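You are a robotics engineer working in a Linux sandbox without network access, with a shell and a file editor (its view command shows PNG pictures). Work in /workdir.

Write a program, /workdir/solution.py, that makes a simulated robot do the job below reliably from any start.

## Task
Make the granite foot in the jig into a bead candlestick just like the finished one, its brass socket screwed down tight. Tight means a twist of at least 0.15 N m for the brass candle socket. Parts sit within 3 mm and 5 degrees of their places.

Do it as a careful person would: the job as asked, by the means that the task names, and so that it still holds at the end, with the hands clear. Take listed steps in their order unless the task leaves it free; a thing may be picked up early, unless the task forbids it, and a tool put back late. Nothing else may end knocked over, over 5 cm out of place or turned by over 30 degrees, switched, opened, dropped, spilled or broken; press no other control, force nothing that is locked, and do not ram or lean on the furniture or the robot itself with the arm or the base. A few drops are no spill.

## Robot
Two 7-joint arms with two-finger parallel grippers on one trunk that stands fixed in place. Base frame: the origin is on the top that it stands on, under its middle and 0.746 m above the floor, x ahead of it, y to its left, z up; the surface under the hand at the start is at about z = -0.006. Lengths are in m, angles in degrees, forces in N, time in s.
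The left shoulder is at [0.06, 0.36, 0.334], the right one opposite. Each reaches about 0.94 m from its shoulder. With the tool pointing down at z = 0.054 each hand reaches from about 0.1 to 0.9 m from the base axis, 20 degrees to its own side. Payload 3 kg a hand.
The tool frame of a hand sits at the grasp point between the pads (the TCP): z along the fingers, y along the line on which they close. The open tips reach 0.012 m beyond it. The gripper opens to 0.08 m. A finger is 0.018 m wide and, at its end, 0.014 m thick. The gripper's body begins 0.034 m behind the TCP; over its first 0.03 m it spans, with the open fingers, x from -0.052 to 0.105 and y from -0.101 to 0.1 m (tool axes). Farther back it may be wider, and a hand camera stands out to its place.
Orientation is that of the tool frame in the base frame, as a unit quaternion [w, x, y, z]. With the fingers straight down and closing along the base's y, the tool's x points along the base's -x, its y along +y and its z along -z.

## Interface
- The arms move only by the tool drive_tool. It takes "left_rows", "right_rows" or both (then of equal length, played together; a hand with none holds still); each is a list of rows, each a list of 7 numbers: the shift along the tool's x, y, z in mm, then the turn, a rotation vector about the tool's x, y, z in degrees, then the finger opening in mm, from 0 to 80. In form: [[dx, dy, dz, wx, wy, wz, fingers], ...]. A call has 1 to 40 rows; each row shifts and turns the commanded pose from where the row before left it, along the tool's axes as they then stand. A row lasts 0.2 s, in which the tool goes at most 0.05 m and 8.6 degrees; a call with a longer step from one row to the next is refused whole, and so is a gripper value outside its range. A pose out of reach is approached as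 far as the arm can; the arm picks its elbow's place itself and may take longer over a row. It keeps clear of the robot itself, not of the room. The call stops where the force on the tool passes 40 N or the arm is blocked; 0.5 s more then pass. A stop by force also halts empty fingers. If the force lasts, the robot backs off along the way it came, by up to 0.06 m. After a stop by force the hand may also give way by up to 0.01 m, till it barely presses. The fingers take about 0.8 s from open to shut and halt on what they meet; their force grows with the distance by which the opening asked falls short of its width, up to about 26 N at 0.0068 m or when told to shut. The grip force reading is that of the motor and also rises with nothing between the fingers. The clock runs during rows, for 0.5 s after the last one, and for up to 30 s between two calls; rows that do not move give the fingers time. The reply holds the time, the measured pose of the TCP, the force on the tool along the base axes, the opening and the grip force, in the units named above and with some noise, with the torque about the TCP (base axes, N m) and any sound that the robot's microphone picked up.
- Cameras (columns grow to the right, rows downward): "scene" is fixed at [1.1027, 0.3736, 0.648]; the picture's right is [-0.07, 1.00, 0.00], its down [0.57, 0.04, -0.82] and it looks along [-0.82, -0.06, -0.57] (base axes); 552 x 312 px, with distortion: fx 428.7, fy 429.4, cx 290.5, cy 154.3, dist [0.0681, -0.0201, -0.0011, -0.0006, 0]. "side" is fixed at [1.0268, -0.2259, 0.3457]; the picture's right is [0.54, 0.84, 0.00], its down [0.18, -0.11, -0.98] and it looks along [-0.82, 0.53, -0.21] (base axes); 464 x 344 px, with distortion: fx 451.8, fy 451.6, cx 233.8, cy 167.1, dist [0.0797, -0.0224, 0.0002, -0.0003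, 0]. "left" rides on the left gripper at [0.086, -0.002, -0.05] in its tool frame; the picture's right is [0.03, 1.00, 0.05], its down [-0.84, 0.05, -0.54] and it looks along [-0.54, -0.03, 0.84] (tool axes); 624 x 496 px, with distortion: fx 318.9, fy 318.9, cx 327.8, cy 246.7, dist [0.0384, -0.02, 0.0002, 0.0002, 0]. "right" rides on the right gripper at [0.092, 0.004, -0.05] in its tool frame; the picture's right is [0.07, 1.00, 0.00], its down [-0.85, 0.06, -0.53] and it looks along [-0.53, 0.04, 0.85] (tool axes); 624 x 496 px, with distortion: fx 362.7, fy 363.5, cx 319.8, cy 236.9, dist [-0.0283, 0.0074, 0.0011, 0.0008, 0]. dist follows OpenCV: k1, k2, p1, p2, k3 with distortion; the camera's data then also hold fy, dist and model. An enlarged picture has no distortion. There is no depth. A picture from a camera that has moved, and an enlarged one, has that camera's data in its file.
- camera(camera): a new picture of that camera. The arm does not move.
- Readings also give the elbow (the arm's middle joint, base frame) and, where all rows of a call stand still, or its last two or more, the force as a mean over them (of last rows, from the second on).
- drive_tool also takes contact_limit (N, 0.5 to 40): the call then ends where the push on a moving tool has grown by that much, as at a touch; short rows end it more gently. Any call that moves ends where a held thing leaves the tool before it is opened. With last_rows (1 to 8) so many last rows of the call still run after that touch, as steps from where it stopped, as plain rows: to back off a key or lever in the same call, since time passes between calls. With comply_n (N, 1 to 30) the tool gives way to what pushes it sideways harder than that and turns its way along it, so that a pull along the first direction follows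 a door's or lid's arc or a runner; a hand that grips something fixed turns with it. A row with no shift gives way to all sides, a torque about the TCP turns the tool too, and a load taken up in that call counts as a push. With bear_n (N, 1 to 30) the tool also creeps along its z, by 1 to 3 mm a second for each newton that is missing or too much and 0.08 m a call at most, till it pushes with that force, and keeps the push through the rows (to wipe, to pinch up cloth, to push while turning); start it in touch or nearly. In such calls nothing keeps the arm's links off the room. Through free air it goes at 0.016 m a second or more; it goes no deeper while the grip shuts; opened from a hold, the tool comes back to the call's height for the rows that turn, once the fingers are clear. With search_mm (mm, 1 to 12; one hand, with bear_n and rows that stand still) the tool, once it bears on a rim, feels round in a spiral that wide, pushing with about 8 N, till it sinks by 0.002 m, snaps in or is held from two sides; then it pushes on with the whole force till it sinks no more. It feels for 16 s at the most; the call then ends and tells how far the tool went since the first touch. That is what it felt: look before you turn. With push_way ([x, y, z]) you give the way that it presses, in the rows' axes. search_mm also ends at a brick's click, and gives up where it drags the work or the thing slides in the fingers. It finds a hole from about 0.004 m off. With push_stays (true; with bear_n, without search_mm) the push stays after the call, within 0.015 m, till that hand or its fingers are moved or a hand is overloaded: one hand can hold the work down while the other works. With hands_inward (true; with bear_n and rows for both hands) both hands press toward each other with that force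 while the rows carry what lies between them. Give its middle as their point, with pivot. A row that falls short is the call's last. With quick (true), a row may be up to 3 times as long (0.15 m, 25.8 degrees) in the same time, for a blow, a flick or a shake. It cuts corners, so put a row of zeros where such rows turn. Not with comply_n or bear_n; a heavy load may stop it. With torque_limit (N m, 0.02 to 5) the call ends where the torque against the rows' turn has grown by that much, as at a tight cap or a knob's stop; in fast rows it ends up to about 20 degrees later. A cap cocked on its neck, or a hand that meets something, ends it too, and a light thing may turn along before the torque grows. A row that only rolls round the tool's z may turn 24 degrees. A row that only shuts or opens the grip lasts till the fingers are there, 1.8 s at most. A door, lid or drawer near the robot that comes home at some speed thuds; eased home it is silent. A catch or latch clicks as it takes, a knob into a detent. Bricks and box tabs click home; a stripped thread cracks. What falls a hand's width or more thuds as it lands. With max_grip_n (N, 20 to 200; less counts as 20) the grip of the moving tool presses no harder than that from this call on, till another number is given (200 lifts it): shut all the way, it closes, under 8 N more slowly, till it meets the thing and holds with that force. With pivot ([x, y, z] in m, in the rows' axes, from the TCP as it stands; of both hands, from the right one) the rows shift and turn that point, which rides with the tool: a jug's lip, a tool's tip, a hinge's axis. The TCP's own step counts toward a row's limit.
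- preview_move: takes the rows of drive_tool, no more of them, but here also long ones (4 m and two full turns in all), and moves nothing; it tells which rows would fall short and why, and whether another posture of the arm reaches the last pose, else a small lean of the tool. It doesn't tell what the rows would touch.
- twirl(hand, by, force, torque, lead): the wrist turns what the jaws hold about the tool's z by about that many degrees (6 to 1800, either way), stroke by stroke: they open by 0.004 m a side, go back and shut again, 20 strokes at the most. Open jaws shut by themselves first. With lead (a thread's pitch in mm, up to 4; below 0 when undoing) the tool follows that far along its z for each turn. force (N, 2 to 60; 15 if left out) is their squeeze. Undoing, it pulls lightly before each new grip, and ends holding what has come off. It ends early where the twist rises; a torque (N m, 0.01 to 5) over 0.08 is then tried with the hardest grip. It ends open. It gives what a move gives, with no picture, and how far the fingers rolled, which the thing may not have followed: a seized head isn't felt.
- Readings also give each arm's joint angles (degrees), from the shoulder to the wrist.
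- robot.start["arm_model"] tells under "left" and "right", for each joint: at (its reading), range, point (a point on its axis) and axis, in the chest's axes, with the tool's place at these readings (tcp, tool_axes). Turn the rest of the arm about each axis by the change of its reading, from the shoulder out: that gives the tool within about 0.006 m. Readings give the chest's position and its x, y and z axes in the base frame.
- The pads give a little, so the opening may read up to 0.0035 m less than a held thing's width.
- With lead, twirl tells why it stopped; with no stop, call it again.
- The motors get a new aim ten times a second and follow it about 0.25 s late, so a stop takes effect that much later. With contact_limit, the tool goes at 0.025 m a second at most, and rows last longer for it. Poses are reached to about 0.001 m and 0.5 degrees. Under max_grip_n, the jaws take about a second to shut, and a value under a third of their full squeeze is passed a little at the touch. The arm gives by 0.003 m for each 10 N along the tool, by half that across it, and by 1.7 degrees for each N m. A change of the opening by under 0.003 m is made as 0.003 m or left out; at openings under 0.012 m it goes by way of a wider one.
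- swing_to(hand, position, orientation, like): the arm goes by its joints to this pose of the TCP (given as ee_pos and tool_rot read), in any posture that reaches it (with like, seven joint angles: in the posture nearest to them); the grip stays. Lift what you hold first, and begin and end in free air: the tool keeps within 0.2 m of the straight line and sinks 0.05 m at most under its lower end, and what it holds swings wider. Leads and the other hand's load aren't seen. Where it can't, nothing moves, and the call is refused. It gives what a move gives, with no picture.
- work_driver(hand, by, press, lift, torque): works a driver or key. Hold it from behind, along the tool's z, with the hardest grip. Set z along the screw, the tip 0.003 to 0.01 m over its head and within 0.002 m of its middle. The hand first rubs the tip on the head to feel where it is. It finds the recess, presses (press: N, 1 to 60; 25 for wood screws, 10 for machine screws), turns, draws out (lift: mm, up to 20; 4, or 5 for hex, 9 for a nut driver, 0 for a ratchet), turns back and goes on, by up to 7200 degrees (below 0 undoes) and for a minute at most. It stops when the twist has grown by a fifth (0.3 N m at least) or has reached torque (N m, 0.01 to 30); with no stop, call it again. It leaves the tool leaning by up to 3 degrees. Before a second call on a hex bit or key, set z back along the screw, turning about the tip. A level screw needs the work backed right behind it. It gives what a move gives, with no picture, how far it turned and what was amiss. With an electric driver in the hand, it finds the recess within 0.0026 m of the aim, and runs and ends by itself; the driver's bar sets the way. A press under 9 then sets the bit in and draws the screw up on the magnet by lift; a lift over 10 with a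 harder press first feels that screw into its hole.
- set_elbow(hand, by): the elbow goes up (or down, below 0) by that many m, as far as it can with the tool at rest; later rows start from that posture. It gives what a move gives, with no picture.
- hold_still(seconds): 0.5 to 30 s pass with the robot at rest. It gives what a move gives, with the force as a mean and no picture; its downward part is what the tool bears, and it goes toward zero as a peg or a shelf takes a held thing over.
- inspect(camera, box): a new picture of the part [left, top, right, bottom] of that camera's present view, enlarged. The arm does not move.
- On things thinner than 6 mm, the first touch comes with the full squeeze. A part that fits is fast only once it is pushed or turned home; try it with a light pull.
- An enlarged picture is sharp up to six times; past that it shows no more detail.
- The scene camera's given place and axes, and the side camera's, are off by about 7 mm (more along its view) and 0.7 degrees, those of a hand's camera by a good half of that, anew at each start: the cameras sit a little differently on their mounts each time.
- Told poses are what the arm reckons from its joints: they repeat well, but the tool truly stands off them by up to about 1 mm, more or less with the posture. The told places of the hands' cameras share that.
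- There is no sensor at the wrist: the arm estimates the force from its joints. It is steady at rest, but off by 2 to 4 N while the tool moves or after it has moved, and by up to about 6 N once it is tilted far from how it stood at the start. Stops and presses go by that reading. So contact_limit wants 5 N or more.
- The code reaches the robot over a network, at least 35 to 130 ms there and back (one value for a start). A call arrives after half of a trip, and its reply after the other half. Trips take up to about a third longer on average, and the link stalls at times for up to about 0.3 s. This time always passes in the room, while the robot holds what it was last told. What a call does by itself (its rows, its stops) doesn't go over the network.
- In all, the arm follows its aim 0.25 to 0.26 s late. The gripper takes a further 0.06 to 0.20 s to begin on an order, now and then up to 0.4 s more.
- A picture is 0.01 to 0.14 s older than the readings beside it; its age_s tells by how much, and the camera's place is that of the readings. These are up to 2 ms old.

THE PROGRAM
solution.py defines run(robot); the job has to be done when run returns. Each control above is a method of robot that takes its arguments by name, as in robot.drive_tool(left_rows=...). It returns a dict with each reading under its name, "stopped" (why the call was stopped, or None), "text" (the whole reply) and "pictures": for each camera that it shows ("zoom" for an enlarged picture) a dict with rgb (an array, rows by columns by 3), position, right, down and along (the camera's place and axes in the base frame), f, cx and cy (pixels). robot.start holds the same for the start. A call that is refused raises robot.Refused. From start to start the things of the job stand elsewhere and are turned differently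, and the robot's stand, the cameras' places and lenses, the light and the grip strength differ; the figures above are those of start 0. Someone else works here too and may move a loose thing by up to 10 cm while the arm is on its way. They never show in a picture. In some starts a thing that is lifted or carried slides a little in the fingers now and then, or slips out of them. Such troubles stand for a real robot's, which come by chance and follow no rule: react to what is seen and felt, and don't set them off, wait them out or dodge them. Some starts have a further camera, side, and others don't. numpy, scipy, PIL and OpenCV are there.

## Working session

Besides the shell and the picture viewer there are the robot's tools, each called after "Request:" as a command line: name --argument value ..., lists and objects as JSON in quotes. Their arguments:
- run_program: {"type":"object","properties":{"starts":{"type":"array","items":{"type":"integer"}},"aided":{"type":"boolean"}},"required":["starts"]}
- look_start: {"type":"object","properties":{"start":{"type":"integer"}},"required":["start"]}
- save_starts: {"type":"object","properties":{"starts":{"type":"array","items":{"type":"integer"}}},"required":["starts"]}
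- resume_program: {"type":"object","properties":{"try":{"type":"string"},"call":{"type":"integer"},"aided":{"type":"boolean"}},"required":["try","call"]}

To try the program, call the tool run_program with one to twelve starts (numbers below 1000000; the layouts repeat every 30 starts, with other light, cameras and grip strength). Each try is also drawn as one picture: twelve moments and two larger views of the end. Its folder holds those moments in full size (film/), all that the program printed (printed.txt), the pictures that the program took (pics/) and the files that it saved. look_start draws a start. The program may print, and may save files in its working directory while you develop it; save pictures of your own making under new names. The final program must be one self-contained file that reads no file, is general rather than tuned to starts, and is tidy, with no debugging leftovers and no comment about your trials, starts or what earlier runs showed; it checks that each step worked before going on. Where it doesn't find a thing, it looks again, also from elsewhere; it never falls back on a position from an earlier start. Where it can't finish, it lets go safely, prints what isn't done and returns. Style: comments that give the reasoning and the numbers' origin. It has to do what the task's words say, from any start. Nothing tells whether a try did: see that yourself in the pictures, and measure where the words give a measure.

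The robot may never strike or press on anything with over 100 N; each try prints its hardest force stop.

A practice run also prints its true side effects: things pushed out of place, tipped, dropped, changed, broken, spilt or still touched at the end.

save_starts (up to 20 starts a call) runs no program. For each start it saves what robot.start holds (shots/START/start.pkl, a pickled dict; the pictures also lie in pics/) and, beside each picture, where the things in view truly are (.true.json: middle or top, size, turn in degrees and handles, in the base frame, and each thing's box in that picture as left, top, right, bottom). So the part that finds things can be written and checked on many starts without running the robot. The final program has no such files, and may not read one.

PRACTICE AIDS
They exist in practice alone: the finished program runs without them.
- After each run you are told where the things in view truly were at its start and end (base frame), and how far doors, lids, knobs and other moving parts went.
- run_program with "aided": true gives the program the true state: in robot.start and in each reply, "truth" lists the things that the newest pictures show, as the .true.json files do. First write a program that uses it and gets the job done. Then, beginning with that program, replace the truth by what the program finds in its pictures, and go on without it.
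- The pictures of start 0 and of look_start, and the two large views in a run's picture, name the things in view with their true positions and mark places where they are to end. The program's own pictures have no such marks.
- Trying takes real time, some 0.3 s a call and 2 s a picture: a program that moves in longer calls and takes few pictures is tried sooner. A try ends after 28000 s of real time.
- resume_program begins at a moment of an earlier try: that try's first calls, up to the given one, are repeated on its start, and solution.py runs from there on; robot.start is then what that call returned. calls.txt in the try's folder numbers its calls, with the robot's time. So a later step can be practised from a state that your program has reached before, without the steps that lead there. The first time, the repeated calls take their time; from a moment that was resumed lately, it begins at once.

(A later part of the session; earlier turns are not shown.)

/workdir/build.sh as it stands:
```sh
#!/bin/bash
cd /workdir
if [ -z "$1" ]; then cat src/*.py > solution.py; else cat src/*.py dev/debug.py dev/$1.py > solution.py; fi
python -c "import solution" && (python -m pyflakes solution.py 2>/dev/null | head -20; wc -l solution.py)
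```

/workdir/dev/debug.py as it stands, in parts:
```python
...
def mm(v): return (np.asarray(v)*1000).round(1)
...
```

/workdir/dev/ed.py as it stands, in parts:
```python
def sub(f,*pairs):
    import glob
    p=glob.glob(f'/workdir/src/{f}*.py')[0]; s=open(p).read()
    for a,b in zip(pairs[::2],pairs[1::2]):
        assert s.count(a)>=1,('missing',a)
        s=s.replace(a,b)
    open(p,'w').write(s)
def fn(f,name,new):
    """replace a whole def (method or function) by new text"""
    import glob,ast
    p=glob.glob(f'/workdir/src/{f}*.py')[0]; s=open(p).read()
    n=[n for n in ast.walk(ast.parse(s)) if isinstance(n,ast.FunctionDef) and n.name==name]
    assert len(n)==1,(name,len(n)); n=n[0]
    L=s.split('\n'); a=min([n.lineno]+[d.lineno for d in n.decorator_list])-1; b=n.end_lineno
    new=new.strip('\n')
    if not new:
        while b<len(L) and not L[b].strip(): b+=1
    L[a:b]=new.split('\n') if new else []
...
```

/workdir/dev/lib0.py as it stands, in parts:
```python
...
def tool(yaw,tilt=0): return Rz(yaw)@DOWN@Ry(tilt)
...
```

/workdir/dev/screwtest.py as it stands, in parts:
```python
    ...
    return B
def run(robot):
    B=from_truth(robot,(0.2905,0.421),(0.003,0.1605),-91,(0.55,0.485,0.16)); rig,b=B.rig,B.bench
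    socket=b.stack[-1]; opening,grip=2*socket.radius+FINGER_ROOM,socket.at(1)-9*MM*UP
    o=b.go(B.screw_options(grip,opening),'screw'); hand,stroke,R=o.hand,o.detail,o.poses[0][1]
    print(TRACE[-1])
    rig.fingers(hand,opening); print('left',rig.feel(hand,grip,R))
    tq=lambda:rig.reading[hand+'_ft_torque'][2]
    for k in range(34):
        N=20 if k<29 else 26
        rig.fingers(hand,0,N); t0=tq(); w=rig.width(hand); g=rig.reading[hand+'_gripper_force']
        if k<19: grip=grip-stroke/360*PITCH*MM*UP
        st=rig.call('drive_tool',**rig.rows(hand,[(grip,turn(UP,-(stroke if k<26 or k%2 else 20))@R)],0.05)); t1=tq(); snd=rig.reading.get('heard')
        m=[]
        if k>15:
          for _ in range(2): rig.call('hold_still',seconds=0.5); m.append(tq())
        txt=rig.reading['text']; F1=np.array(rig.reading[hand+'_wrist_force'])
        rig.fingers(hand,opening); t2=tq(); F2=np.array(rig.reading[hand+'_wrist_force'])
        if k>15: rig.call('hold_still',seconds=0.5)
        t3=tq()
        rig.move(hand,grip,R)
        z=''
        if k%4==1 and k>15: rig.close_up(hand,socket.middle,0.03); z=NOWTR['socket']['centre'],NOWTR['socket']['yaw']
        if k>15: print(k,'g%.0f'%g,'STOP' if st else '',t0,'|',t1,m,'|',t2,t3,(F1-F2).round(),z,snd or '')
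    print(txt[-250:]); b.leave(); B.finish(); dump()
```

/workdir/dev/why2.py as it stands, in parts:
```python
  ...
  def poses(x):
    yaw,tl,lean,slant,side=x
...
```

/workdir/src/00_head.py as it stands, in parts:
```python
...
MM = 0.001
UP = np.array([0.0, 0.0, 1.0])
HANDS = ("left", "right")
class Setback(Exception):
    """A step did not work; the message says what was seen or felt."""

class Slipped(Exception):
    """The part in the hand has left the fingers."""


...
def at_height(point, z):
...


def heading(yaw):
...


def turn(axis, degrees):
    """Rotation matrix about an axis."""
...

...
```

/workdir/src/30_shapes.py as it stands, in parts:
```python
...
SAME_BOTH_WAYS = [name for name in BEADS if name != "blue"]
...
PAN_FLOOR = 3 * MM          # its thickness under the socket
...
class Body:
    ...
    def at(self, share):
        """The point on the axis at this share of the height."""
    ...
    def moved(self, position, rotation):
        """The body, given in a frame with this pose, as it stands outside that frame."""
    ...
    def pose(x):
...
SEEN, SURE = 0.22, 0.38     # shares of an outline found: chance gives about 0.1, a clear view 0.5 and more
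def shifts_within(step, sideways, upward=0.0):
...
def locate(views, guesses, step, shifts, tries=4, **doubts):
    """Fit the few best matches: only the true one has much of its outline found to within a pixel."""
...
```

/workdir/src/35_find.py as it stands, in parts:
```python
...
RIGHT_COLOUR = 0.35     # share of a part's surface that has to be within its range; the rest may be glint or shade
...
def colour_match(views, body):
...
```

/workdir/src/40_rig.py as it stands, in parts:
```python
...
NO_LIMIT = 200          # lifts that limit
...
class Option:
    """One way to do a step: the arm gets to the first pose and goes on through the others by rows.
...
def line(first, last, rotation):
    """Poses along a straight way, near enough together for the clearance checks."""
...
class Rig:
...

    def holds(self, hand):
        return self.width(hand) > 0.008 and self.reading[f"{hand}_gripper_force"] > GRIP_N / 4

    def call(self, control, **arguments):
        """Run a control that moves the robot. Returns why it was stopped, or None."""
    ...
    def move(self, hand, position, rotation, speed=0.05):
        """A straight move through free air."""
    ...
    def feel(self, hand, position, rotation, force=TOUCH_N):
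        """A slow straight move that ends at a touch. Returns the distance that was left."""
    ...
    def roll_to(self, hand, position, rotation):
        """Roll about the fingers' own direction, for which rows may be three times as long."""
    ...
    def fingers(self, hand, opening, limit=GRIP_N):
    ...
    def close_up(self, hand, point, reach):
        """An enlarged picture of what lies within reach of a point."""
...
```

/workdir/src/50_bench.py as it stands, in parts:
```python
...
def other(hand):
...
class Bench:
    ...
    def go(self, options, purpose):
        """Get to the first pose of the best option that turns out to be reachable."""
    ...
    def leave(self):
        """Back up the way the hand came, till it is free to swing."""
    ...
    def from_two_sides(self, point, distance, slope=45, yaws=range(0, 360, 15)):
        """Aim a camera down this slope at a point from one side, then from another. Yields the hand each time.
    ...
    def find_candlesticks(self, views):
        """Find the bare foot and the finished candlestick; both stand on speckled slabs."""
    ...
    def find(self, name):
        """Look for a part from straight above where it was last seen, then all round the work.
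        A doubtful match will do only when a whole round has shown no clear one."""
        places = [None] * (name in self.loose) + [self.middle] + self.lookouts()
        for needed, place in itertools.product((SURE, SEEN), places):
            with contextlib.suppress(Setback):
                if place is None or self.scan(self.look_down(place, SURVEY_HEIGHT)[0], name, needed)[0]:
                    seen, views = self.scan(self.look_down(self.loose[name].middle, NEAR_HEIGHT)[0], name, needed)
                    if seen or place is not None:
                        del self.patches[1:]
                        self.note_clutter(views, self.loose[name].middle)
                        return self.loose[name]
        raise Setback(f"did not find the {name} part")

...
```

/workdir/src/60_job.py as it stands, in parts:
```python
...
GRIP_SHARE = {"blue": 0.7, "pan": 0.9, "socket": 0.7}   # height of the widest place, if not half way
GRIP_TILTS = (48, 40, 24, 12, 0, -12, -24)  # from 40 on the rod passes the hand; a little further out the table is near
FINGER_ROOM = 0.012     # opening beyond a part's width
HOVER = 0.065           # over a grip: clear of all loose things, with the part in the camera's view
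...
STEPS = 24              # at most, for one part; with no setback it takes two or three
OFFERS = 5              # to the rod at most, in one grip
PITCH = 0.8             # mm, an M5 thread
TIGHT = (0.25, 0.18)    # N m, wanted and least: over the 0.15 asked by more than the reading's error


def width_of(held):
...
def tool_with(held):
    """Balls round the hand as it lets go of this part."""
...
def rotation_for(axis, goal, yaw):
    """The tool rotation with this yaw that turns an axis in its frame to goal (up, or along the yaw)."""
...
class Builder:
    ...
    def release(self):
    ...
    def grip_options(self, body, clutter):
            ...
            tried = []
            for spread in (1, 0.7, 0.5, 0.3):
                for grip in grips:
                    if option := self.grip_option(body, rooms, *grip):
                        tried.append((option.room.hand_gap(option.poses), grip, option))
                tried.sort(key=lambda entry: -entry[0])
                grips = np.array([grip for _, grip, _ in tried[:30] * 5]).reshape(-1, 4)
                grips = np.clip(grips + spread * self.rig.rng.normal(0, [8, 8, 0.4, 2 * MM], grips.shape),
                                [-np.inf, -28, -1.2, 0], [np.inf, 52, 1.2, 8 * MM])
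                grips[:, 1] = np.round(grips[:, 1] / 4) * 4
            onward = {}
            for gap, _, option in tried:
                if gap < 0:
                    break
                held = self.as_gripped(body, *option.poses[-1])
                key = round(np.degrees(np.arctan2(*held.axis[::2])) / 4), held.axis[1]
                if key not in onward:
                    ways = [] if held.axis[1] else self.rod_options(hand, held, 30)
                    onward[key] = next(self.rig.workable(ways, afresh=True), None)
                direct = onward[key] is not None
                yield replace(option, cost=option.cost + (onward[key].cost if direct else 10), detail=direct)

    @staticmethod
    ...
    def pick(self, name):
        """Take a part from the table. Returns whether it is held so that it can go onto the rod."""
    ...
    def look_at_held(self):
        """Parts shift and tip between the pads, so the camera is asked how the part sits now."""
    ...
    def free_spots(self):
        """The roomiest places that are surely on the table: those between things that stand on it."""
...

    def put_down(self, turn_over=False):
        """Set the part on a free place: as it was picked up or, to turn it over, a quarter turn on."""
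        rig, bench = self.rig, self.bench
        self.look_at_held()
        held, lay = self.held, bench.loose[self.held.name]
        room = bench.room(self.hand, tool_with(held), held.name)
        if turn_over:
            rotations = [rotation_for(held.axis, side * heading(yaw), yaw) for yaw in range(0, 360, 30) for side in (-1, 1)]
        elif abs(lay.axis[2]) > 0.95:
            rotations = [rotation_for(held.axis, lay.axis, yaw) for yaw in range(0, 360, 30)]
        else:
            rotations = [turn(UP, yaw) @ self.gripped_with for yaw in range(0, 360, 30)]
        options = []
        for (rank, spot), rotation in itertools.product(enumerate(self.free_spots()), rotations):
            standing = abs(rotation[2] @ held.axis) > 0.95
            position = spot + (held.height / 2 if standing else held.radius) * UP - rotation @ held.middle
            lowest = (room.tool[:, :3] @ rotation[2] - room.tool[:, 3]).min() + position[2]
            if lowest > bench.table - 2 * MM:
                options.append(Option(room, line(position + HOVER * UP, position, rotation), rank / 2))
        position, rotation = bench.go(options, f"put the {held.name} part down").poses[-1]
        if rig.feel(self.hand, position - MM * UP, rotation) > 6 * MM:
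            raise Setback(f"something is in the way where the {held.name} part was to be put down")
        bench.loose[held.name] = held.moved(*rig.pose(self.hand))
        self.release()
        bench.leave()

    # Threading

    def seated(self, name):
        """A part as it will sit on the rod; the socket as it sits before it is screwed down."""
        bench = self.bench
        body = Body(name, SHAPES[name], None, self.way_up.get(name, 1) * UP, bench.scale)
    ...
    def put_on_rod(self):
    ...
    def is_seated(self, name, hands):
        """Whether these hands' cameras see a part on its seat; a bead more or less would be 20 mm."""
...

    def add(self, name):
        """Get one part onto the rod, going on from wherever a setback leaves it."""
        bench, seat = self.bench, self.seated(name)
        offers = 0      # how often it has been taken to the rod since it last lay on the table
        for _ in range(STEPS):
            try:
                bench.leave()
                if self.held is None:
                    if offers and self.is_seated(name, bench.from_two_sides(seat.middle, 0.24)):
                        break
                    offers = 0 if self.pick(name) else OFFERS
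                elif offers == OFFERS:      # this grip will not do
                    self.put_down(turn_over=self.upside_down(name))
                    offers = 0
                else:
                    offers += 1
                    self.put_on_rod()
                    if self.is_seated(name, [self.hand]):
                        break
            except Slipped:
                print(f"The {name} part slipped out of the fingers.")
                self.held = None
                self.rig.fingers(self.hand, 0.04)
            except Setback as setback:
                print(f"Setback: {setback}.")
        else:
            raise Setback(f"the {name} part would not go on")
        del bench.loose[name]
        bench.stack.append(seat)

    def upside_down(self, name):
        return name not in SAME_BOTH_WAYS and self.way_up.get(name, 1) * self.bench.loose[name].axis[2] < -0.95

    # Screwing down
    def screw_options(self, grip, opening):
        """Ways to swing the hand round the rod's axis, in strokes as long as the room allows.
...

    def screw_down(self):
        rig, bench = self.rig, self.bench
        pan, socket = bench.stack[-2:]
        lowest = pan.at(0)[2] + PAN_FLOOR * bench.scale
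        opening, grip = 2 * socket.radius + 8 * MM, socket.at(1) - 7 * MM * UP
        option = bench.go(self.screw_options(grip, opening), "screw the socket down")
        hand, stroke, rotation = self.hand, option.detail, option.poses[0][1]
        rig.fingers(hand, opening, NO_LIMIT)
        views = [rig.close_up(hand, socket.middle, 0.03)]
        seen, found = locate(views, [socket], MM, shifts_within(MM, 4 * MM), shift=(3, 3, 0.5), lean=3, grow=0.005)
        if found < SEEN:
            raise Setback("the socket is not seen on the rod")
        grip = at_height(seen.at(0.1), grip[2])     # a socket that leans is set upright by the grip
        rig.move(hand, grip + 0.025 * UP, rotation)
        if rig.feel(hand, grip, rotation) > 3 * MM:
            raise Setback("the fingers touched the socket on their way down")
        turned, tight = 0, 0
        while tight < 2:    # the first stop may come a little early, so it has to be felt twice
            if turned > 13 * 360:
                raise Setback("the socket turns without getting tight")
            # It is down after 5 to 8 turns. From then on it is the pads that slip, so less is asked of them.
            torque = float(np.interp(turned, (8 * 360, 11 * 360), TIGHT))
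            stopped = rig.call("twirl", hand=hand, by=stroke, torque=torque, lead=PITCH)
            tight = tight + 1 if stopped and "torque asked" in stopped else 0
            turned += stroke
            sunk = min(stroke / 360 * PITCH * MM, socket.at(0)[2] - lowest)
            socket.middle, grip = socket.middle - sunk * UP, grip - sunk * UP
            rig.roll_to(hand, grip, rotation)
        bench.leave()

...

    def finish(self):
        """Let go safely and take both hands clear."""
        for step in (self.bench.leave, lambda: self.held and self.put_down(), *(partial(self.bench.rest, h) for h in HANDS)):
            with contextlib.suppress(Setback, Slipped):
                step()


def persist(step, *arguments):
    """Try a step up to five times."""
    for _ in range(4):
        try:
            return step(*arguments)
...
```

```bash
cd /workdir && grep -H "slipped" runs/02[0-5]_*/printed.txt | cut -c1-100; cd dev && cat > /tmp/e1.py <<'EOF'
from ed import *
fn('60','screw_down','''
    def roll_socket(self, grip, rotation, stroke, overdue):
        """One stroke of an upright hand. Its wrist alone turns, and stops at the twist asked for."""
        torque = float(np.interp(overdue, (0, 1), TIGHT))
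        stopped = self.rig.call("twirl", hand=self.hand, by=stroke, torque=torque, lead=PITCH)
        self.rig.roll_to(self.hand, grip, rotation)
        return "torque asked" in (stopped or "")

    def swing_socket(self, grip, rotation, stroke, overdue):
        """One stroke of a leaning hand. The whole arm moves, and its friction swamps the torque reading.
        So the pads serve as a slipping clutch, and the twist is what the reading loses when they open."""
        rig, hand = self.rig, self.hand
        opening = rig.opening[hand]
        rig.fingers(hand, 0, float(np.interp(overdue, (0, 1), CLUTCH_N)))
        try:
            rig.move(hand, grip, turn(UP, -stroke) @ rotation)
            twist = rig.twist(hand)
        finally:
            rig.fingers(hand, opening)
        twist -= rig.twist(hand)
        rig.move(hand, grip, rotation)
        return twist > min(TIGHT)

    def screw_down(self):
        rig, bench = self.rig, self.bench
        pan, socket = bench.stack[-2:]
        lowest = pan.at(0)[2] + PAN_FLOOR * bench.scale
        opening, grip = 2 * socket.radius + FINGER_ROOM, socket.at(1) - 8 * MM * UP
        option = bench.go(self.screw_options(grip, opening), "screw the socket down")
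        hand, stroke, rotation = self.hand, option.detail, option.poses[0][1]
        rig.fingers(hand, opening, NO_LIMIT)
        views = [rig.close_up(hand, socket.middle, 0.03)]
        seen, found = locate(views, [socket], MM, shifts_within(MM, 4 * MM), shift=(3, 3, 0.5), lean=3, grow=0.005)
        if found < SEEN:
            raise Setback("the socket is not seen on the rod")
        grip = at_height(seen.at(0.1), grip[2])     # a socket that leans is set upright by the grip
        rig.move(hand, grip + 0.03 * UP, rotation)
        if rig.feel(hand, grip, rotation) > 3 * MM:
            raise Setback("the fingers touched the socket on their way down")
        turn_socket = self.roll_socket if rotation[2, 2] < -0.999 else self.swing_socket
        turns, tight = 0, []
        while sum(tight[-3:]) < 2:      # one reading may mislead, so the twist has to be felt twice
            # The 4 to 6 mm of free thread take under 8 turns. Beyond that the pads must be slipping.
            overdue = (turns - 8) / 3
            if overdue > 1.5:
                raise Setback("the socket turns without getting tight")
            sunk = min(stroke / 360 * PITCH * MM, socket.at(0)[2] - lowest)
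            socket.middle, grip, turns = socket.middle - sunk * UP, grip - sunk * UP, turns + stroke / 360
            tight.append(turn_socket(grip, rotation, stroke, overdue))
        bench.leave()

    def fix_socket(self):
        """Till its thread bites, the socket sits loose on the rod; after a setback it may have to be put on anew."""
        bench = self.bench
        last = bench.stack[-1]
        if last.name == "socket" and not self.is_seated("socket", bench.from_two_sides(last.middle, 0.24)):
            bench.stack.pop()
        if bench.stack[-1].name != "socket":
            self.add("socket")
        self.screw_down()
''')
sub('60','''TIGHT = (0.25, 0.18)    # N m, wanted and least: over the 0.15 asked by more than the reading's error
''','''TIGHT = (0.25, 0.18)    # N m, wanted and least: over the 0.15 asked by more than the reading's error
CLUTCH_N = (23, 32)     # usual and hardest; the pads slip on the socket at about 0.013 N m for each N of grip
''')
sub('40','''    def holds(self, hand):''','''    def twist(self, hand):
        return self.reading[f"{hand}_ft_torque"][2]

    def holds(self, hand):''')
EOF
python /tmp/e1.py 2>&1 || PYTHONPATH=. python /tmp/e1.py
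```

```text
runs/024_start43/printed.txt:The teal part slipped out of the fingers.
runs/024_start51/printed.txt:The socket part slipped out of the fingers.
runs/025_start30/printed.txt:The pan part slipped out of the fingers.
runs/025_start43/printed.txt:The pan part slipped out of the fingers.
Traceback (most recent call last):
  File "/tmp/e1.py", line 1, in <module>
    from ed import *
ModuleNotFoundError: No module named 'ed'
```

```bash
cd /workdir/dev && cat > /tmp/e2.py <<'EOF'
from ed import *
fn('60','fix_socket','''
    def fix_socket(self):
        """Till its thread bites, the socket sits loose on the rod; after a setback it may have to be put on anew."""
        stack = self.bench.stack
        if stack[-1].name != "socket":
            self.add("socket")
        seen = self.on_seat("socket")
        if not seen:
            stack.pop()
            raise Setback("the socket is no longer seen on the rod")
        stack[-1].middle[2] = seen.middle[2]
        self.screw_down()
''')
fn('60','is_seated','''
    def on_seat(self, name, hand=None):
        """The part as this hand sees it on its seat, or as it is seen from two sides; else None.
        A bead more or less under it would make 20 mm."""
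        seat = self.seated(name)
        hands = [hand] if hand else self.bench.from_two_sides(seat.middle, 0.24)
        views = [self.rig.close_up(hand, seat.middle, seat.radius + 0.018) for hand in hands]
        body, found = locate(views, [seat], MM, shifts_within(MM, 2 * MM, 5 * MM), lean=2)
        needed = SEEN if colour_match(views, body) > RIGHT_COLOUR else SURE     # a glint can hide the colour
        return body if found > needed and np.linalg.norm(body.middle - seat.middle) < 7 * MM else None
''')
fn('60','add','''
    def add(self, name):
        """Get one part onto the rod, going on from wherever a setback leaves it."""
        bench = self.bench
        offers = 0      # how often it has been taken to the rod since it last lay on the table
        searches = 0    # how often the whole table has been searched for it in vain
        for _ in itertools.takewhile(lambda _: searches < 2, range(STEPS)):
            try:
                bench.leave()
                if self.held is None:
                    if (offers or searches) and self.on_seat(name):
                        break
                    offers = 0 if self.pick(name) else OFFERS
                elif offers == OFFERS:      # this grip will not do
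                    self.put_down(turn_over=self.upside_down(bench.loose[name]))
                    offers = 0
                else:
                    offers += 1
                    self.put_on_rod()
                    if self.on_seat(name, self.hand):
                        break
            except Slipped:
                print(f"The {name} part slipped out of the fingers.")
                self.held = None
                self.rig.fingers(self.hand, 0.04)
            except Setback as setback:
                print(f"Setback: {setback}.")
                searches += isinstance(setback, Missing)
        else:
            raise Setback(f"the {name} part could not be put on")
        bench.loose.pop(name, None)
        bench.stack.append(self.seated(name))
''')
fn('60','upside_down','''
    def upside_down(self, body):
        return body.name not in SAME_BOTH_WAYS and self.way_up.get(body.name, 1) * body.axis[2] < -0.95
''')
fn('60','put_down','''
    def put_down(self, turn_over=False):
        """Set the part on a free place: as it was picked up or, to turn it over, a quarter turn on.
        From there a bead is picked up the right way round, and the pan topples onto its underside."""
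        rig, bench = self.rig, self.bench
        with contextlib.suppress(Setback):      # failing that, the table is found by touch
            self.look_at_held()
        held, lay, yaws = self.held, bench.loose[self.held.name], range(0, 360, 30)
        room = bench.room(self.hand, tool_with(held), held.name)
        if turn_over:
            rotations = [rotation_for(held.axis, side * heading(yaw), yaw) for yaw in yaws for side in (-1, 1)]
        elif abs(lay.axis[2]) > 0.95:
            rotations = [rotation_for(held.axis, lay.axis, yaw) for yaw in yaws]
        else:
            rotations = [turn(UP, yaw) @ self.gripped_with for yaw in yaws]
        options = []
        for (rank, spot), rotation in itertools.product(enumerate(self.free_spots()), rotations):
            standing = abs(rotation[2] @ held.axis) > 0.95
            position = spot + (held.height / 2 if standing else held.radius) * UP - rotation @ held.middle
            # A hand that leans far cannot get quite down to the table, and lets go just over it.
            short = max(bench.table - position[2] - (room.tool[:, :3] @ rotation[2] - room.tool[:, 3]).min(), 0)
            if short < 0.03:
                poses = line(position + (short + HOVER) * UP, position + short * UP, rotation)
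                options.append(Option(room, poses, rank / 2 + 200 * short))
        position, rotation = bench.go(options, f"put the {held.name} part down").poses[-1]
        if rig.feel(self.hand, position - MM * UP, rotation) > 0.012:
            raise Setback(f"something is in the way where the {held.name} part was to be put down")
        bench.loose[held.name] = held.moved(*rig.pose(self.hand))
        self.release()
        bench.leave()
''')
sub('60','''            for gap, _, option in tried:
''','''            for gap, (_, tilt, _, _), option in tried:
''','''                direct = onward[key] is not None
                yield replace(option, cost=option.cost + (onward[key].cost if direct else 10), detail=direct)
''','''                # Turning a part over takes the hand from one end of its range of tilts to the other.
                detour = 10 + self.upside_down(body) * (20 - abs(tilt - np.mean(TILT_RANGE)) / 2)
                direct = onward[key] is not None
                yield replace(option, cost=option.cost + (onward[key].cost if direct else detour), detail=direct)
''','''[-np.inf, -28, -1.2, 0], [np.inf, 52, 1.2, 8 * MM])''','''[-np.inf, TILT_RANGE[0], -1.2, 0], [np.inf, TILT_RANGE[1], 1.2, 8 * MM])''',
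'''GRIP_TILTS = (48, 40, 24, 12, 0, -12, -24)  # from 40 on the rod passes the hand; a little further out the table is near
''','''TILT_RANGE = (-28, 52)  # beyond it, the camera or the hand's body would touch the table
GRIP_TILTS = (48, 40, 24, 12, 0, -12, -24)      # from about 35 on, the rod passes beside the hand's body
''')
fn('60','finish','''
    def finish(self):
        """Let go safely and take both hands clear."""
        with contextlib.suppress(Setback, Slipped):
            self.bench.leave()
            if self.held:
                persist(self.put_down)
        for step in (self.bench.leave, *(partial(self.bench.rest, hand) for hand in HANDS)):
            with contextlib.suppress(Setback, Slipped):
                persist(step)
''')
fn('60','run','''
def run(robot):
    builder = Builder(robot)
    bench = builder.bench
    undone = ["beads", "pan", "socket and its tightening", "final check"]
    try:
        bench.find_candlesticks(persist(bench.check_cameras))
        persist(bench.measure_foot)
        beads = persist(bench.read_candlestick, bench.sample, bench.table)
        builder.way_up = {bead.name: bead.axis[2] for bead in beads}
        undone[:1] = [bead.name for bead in beads]
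        for name in undone[:-2]:
            builder.add(name)
            undone.pop(0)
        persist(builder.fix_socket)
        undone.pop(0)
        persist(builder.check_whole, beads)
        print("The candlestick is built and its socket is tight.")
    except Exception as trouble:    # whatever it is, the hands still have to get clear
        print(f"Stopped because {trouble}. Not done: {', '.join(undone)}.")
    builder.finish()
''')
sub('00','''class Slipped(Exception):''','''class Missing(Setback):
    """A part was looked for everywhere in vain."""


class Slipped(Exception):''')
sub('50','raise Setback(f"did not find the {name} part")','raise Missing(f"did not find the {name} part")')
EOF
PYTHONPATH=. python /tmp/e2.py && cd .. && ./build.sh full && cd dev && (python fake.py "range(0,15)" > /tmp/f1.txt 2>&1 & python fake.py "range(15,30)" > /tmp/f2.txt 2>&1; wait; cat /tmp/f1.txt /tmp/f2.txt | sed 's/\[[^]]*\]/*/g' | cut -c1-200)
```

```text
2125 solution.py
Still running in the background as job /tmp/bash_jobs.1000/aab74b7404b2 (pid 7244).
```

```bash
cat /tmp/bash_jobs.1000/aab74b7404b2/stdout
```

```text
2125 solution.py
0 tea:l48 2.1 cre:l40 1.0 red:l40 1.4 yel:l40 0.7 blu:l44 0.5 pan:l40 0.4 soc:r-20/ 8.1 67s
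1 tea:l48 1.4 cre:l44 1.3 red:l48 0.6 yel:l48 1.2 blu:l48 1.1 pan:l48 0.7 soc:r-12FETCH 10.1 67s
2 tea:l48 4.5 cre:r12/^ 10.5 red:l40^ 2.6* yel:r40 0.6 blu:r24 0.2 pan:r24 0.1 soc:l0 2.7 68s
3 tea:r48 1.6 cre:r40 1.1 red:l40 0.8 yel:l8 0.9 blu:l24 2.6 pan:l24 0.2 soc:l0FETCH 10.0 78s
4 tea:l48 2.3 cre:l48 3.2 red:l40 0.4 yel:r40 0.6 blu:r40 0.7* pan:l40 0.9 soc:r52FETCH 11.1 67s
5 tea:l40 2.0 cre:r48 1.8 red:r44 0.5 yel:l0 0.8 blu:l24 0.5 pan:l24 0.1 soc:l0/ 3.4 73s
6 tea:l48 1.0 cre:r40 1.6 red:l32 0.4 yel:l24 0.6 blu:l24 0.5 pan:l-24 1.5 soc:r-24 1.4 72s
7 tea:r48 1.9 cre:r40^ 2.8 red:l40 0.6 yel:r32 0.5 blu:r28 0.3 pan:l24 0.2 soc:l40FETCH 10.0 66s
8 tea:l36 1.4 cre:l40 0.8 red:l40 1.1 yel:r28 0.4 blu:r24 0.1 pan:r24 0.2 soc:l-24 2.3 69s
9 tea:r48 1.3 cre:r40 0.7 red:r40 0.5 yel:r24 0.7 blu:r24 0.1 pan:l24 0.2 soc:r-24 1.4 69s
10 tea:r36 1.5 cre:r48 0.7 red:l12 2.9 yel:l20 0.9 blu:l24 0.2 pan:r24 0.1 soc:r48FETCH 12.7 70s
11 tea:l40 2.8 cre:r52^ 1.5 red:l40 0.4 yel:r28 0.6 blu:r40 0.5 pan:r24 0.2 soc:l0/^ 6.3 66s
12 no foot
13 tea:r32 0.9 cre:l-12/^ 8.7 red:l40 0.5 yel:r-28 1.4 blu:r24 0.3 pan:l24 0.3 soc:l-12FETCH 10.1 69s
14 tea:r36/ 1.2* cre:r40 1.3 red:r48 0.5 yel:l12 0.7 blu:r28 0.3 pan:r24 0.1 soc:r0 1.7 71s
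15 tea:l36/ 5.5* cre:l52 2.3* red:l40 2.7 yel:l52 1.2 blu:l48 2.2 pan:l48 0.8 soc:r-12 1.7 62s
16 tea:l40 3.3 cre:l40 1.5 red:l40 0.4 yel:r12 1.1 blu:l40 0.4 pan:r24 0.1 soc:r0 2.2 73s
17 tea:l52/ 3.5 cre:l24 10.3* red:l36 0.4 yel:l48/^ 6.8* blu:l48 2.1 pan:l24 0.3 soc:l4/^ 6.7* 81s
18 tea:r48 1.0 cre:r44 1.0 red:r40 0.3 yel:l36/ 0.9 blu:l32 0.4 pan:l36/ 1.1 soc:l-24FETCH/ 14.1 70s
19 tea:l36 1.1 cre:r40 2.2 red:r48 0.6 yel:r28 0.6 blu:r28 0.4 pan:r24 0.2 soc:r0 4.7* 68s
20 tea:r48 1.7 cre:l40 0.6 red:l40 0.3 yel:r40 0.7 blu:r24 0.1 pan:l12 0.3 soc:l0/ 3.6 69s
21 tea:l48 1.7 cre:r44 1.2 red:l48 0.5 yel:l-16 1.3 blu:l20 0.2 pan:l24 0.1 soc:r48FETCH 10.2 70s
22 tea:l24 6.0 cre:r40 0.9 red:r40 0.9 yel:r32 0.7 blu:r24 0.2 pan:r24 0.1 soc:l48 4.0 72s
23 tea:r40 3.1 cre:l48 1.1 red:l32 0.4 yel:r32 0.7 blu:r28/ 1.0 pan:l24 0.3 soc:r-24 0.9 71s
24 tea:l40^ 5.7* cre:r44 0.8 red:l40 0.4 yel:r40 0.8 blu:r40 0.3 pan:r24 0.3 soc:l0 3.2 68s
25 tea:r48 2.1 cre:l32/ 2.1* red:r40 0.4 yel:l-28/ 3.9 blu:l24 0.2 pan:l24 0.1 soc:l0FETCH 10.0 71s
26 tea:r36/ 1.8 cre:l40 2.9 red:r40 0.6 yel:r28 0.7 blu:r24 0.1 pan:r24 0.2 soc:l-24 2.0 67s
27 tea:r32 1.2 cre:l40 1.2 red:l12 2.3 yel:l40 0.7 blu:r24 0.2 pan:r24 0.2 soc:l0 2.1 73s
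28 tea:r36/ 1.3 cre:l32/ 1.3 red:r40 0.4 yel:r40 0.6 blu:l24 0.1 pan:r24 0.1 soc:r-24 1.3 69s
29 tea:r48 1.0 cre:l44^ 4.8 red:r40 0.6 yel:l36 0.6 blu:l12 0.3 pan:l24 0.1 soc:l-24 1.3 64s
```

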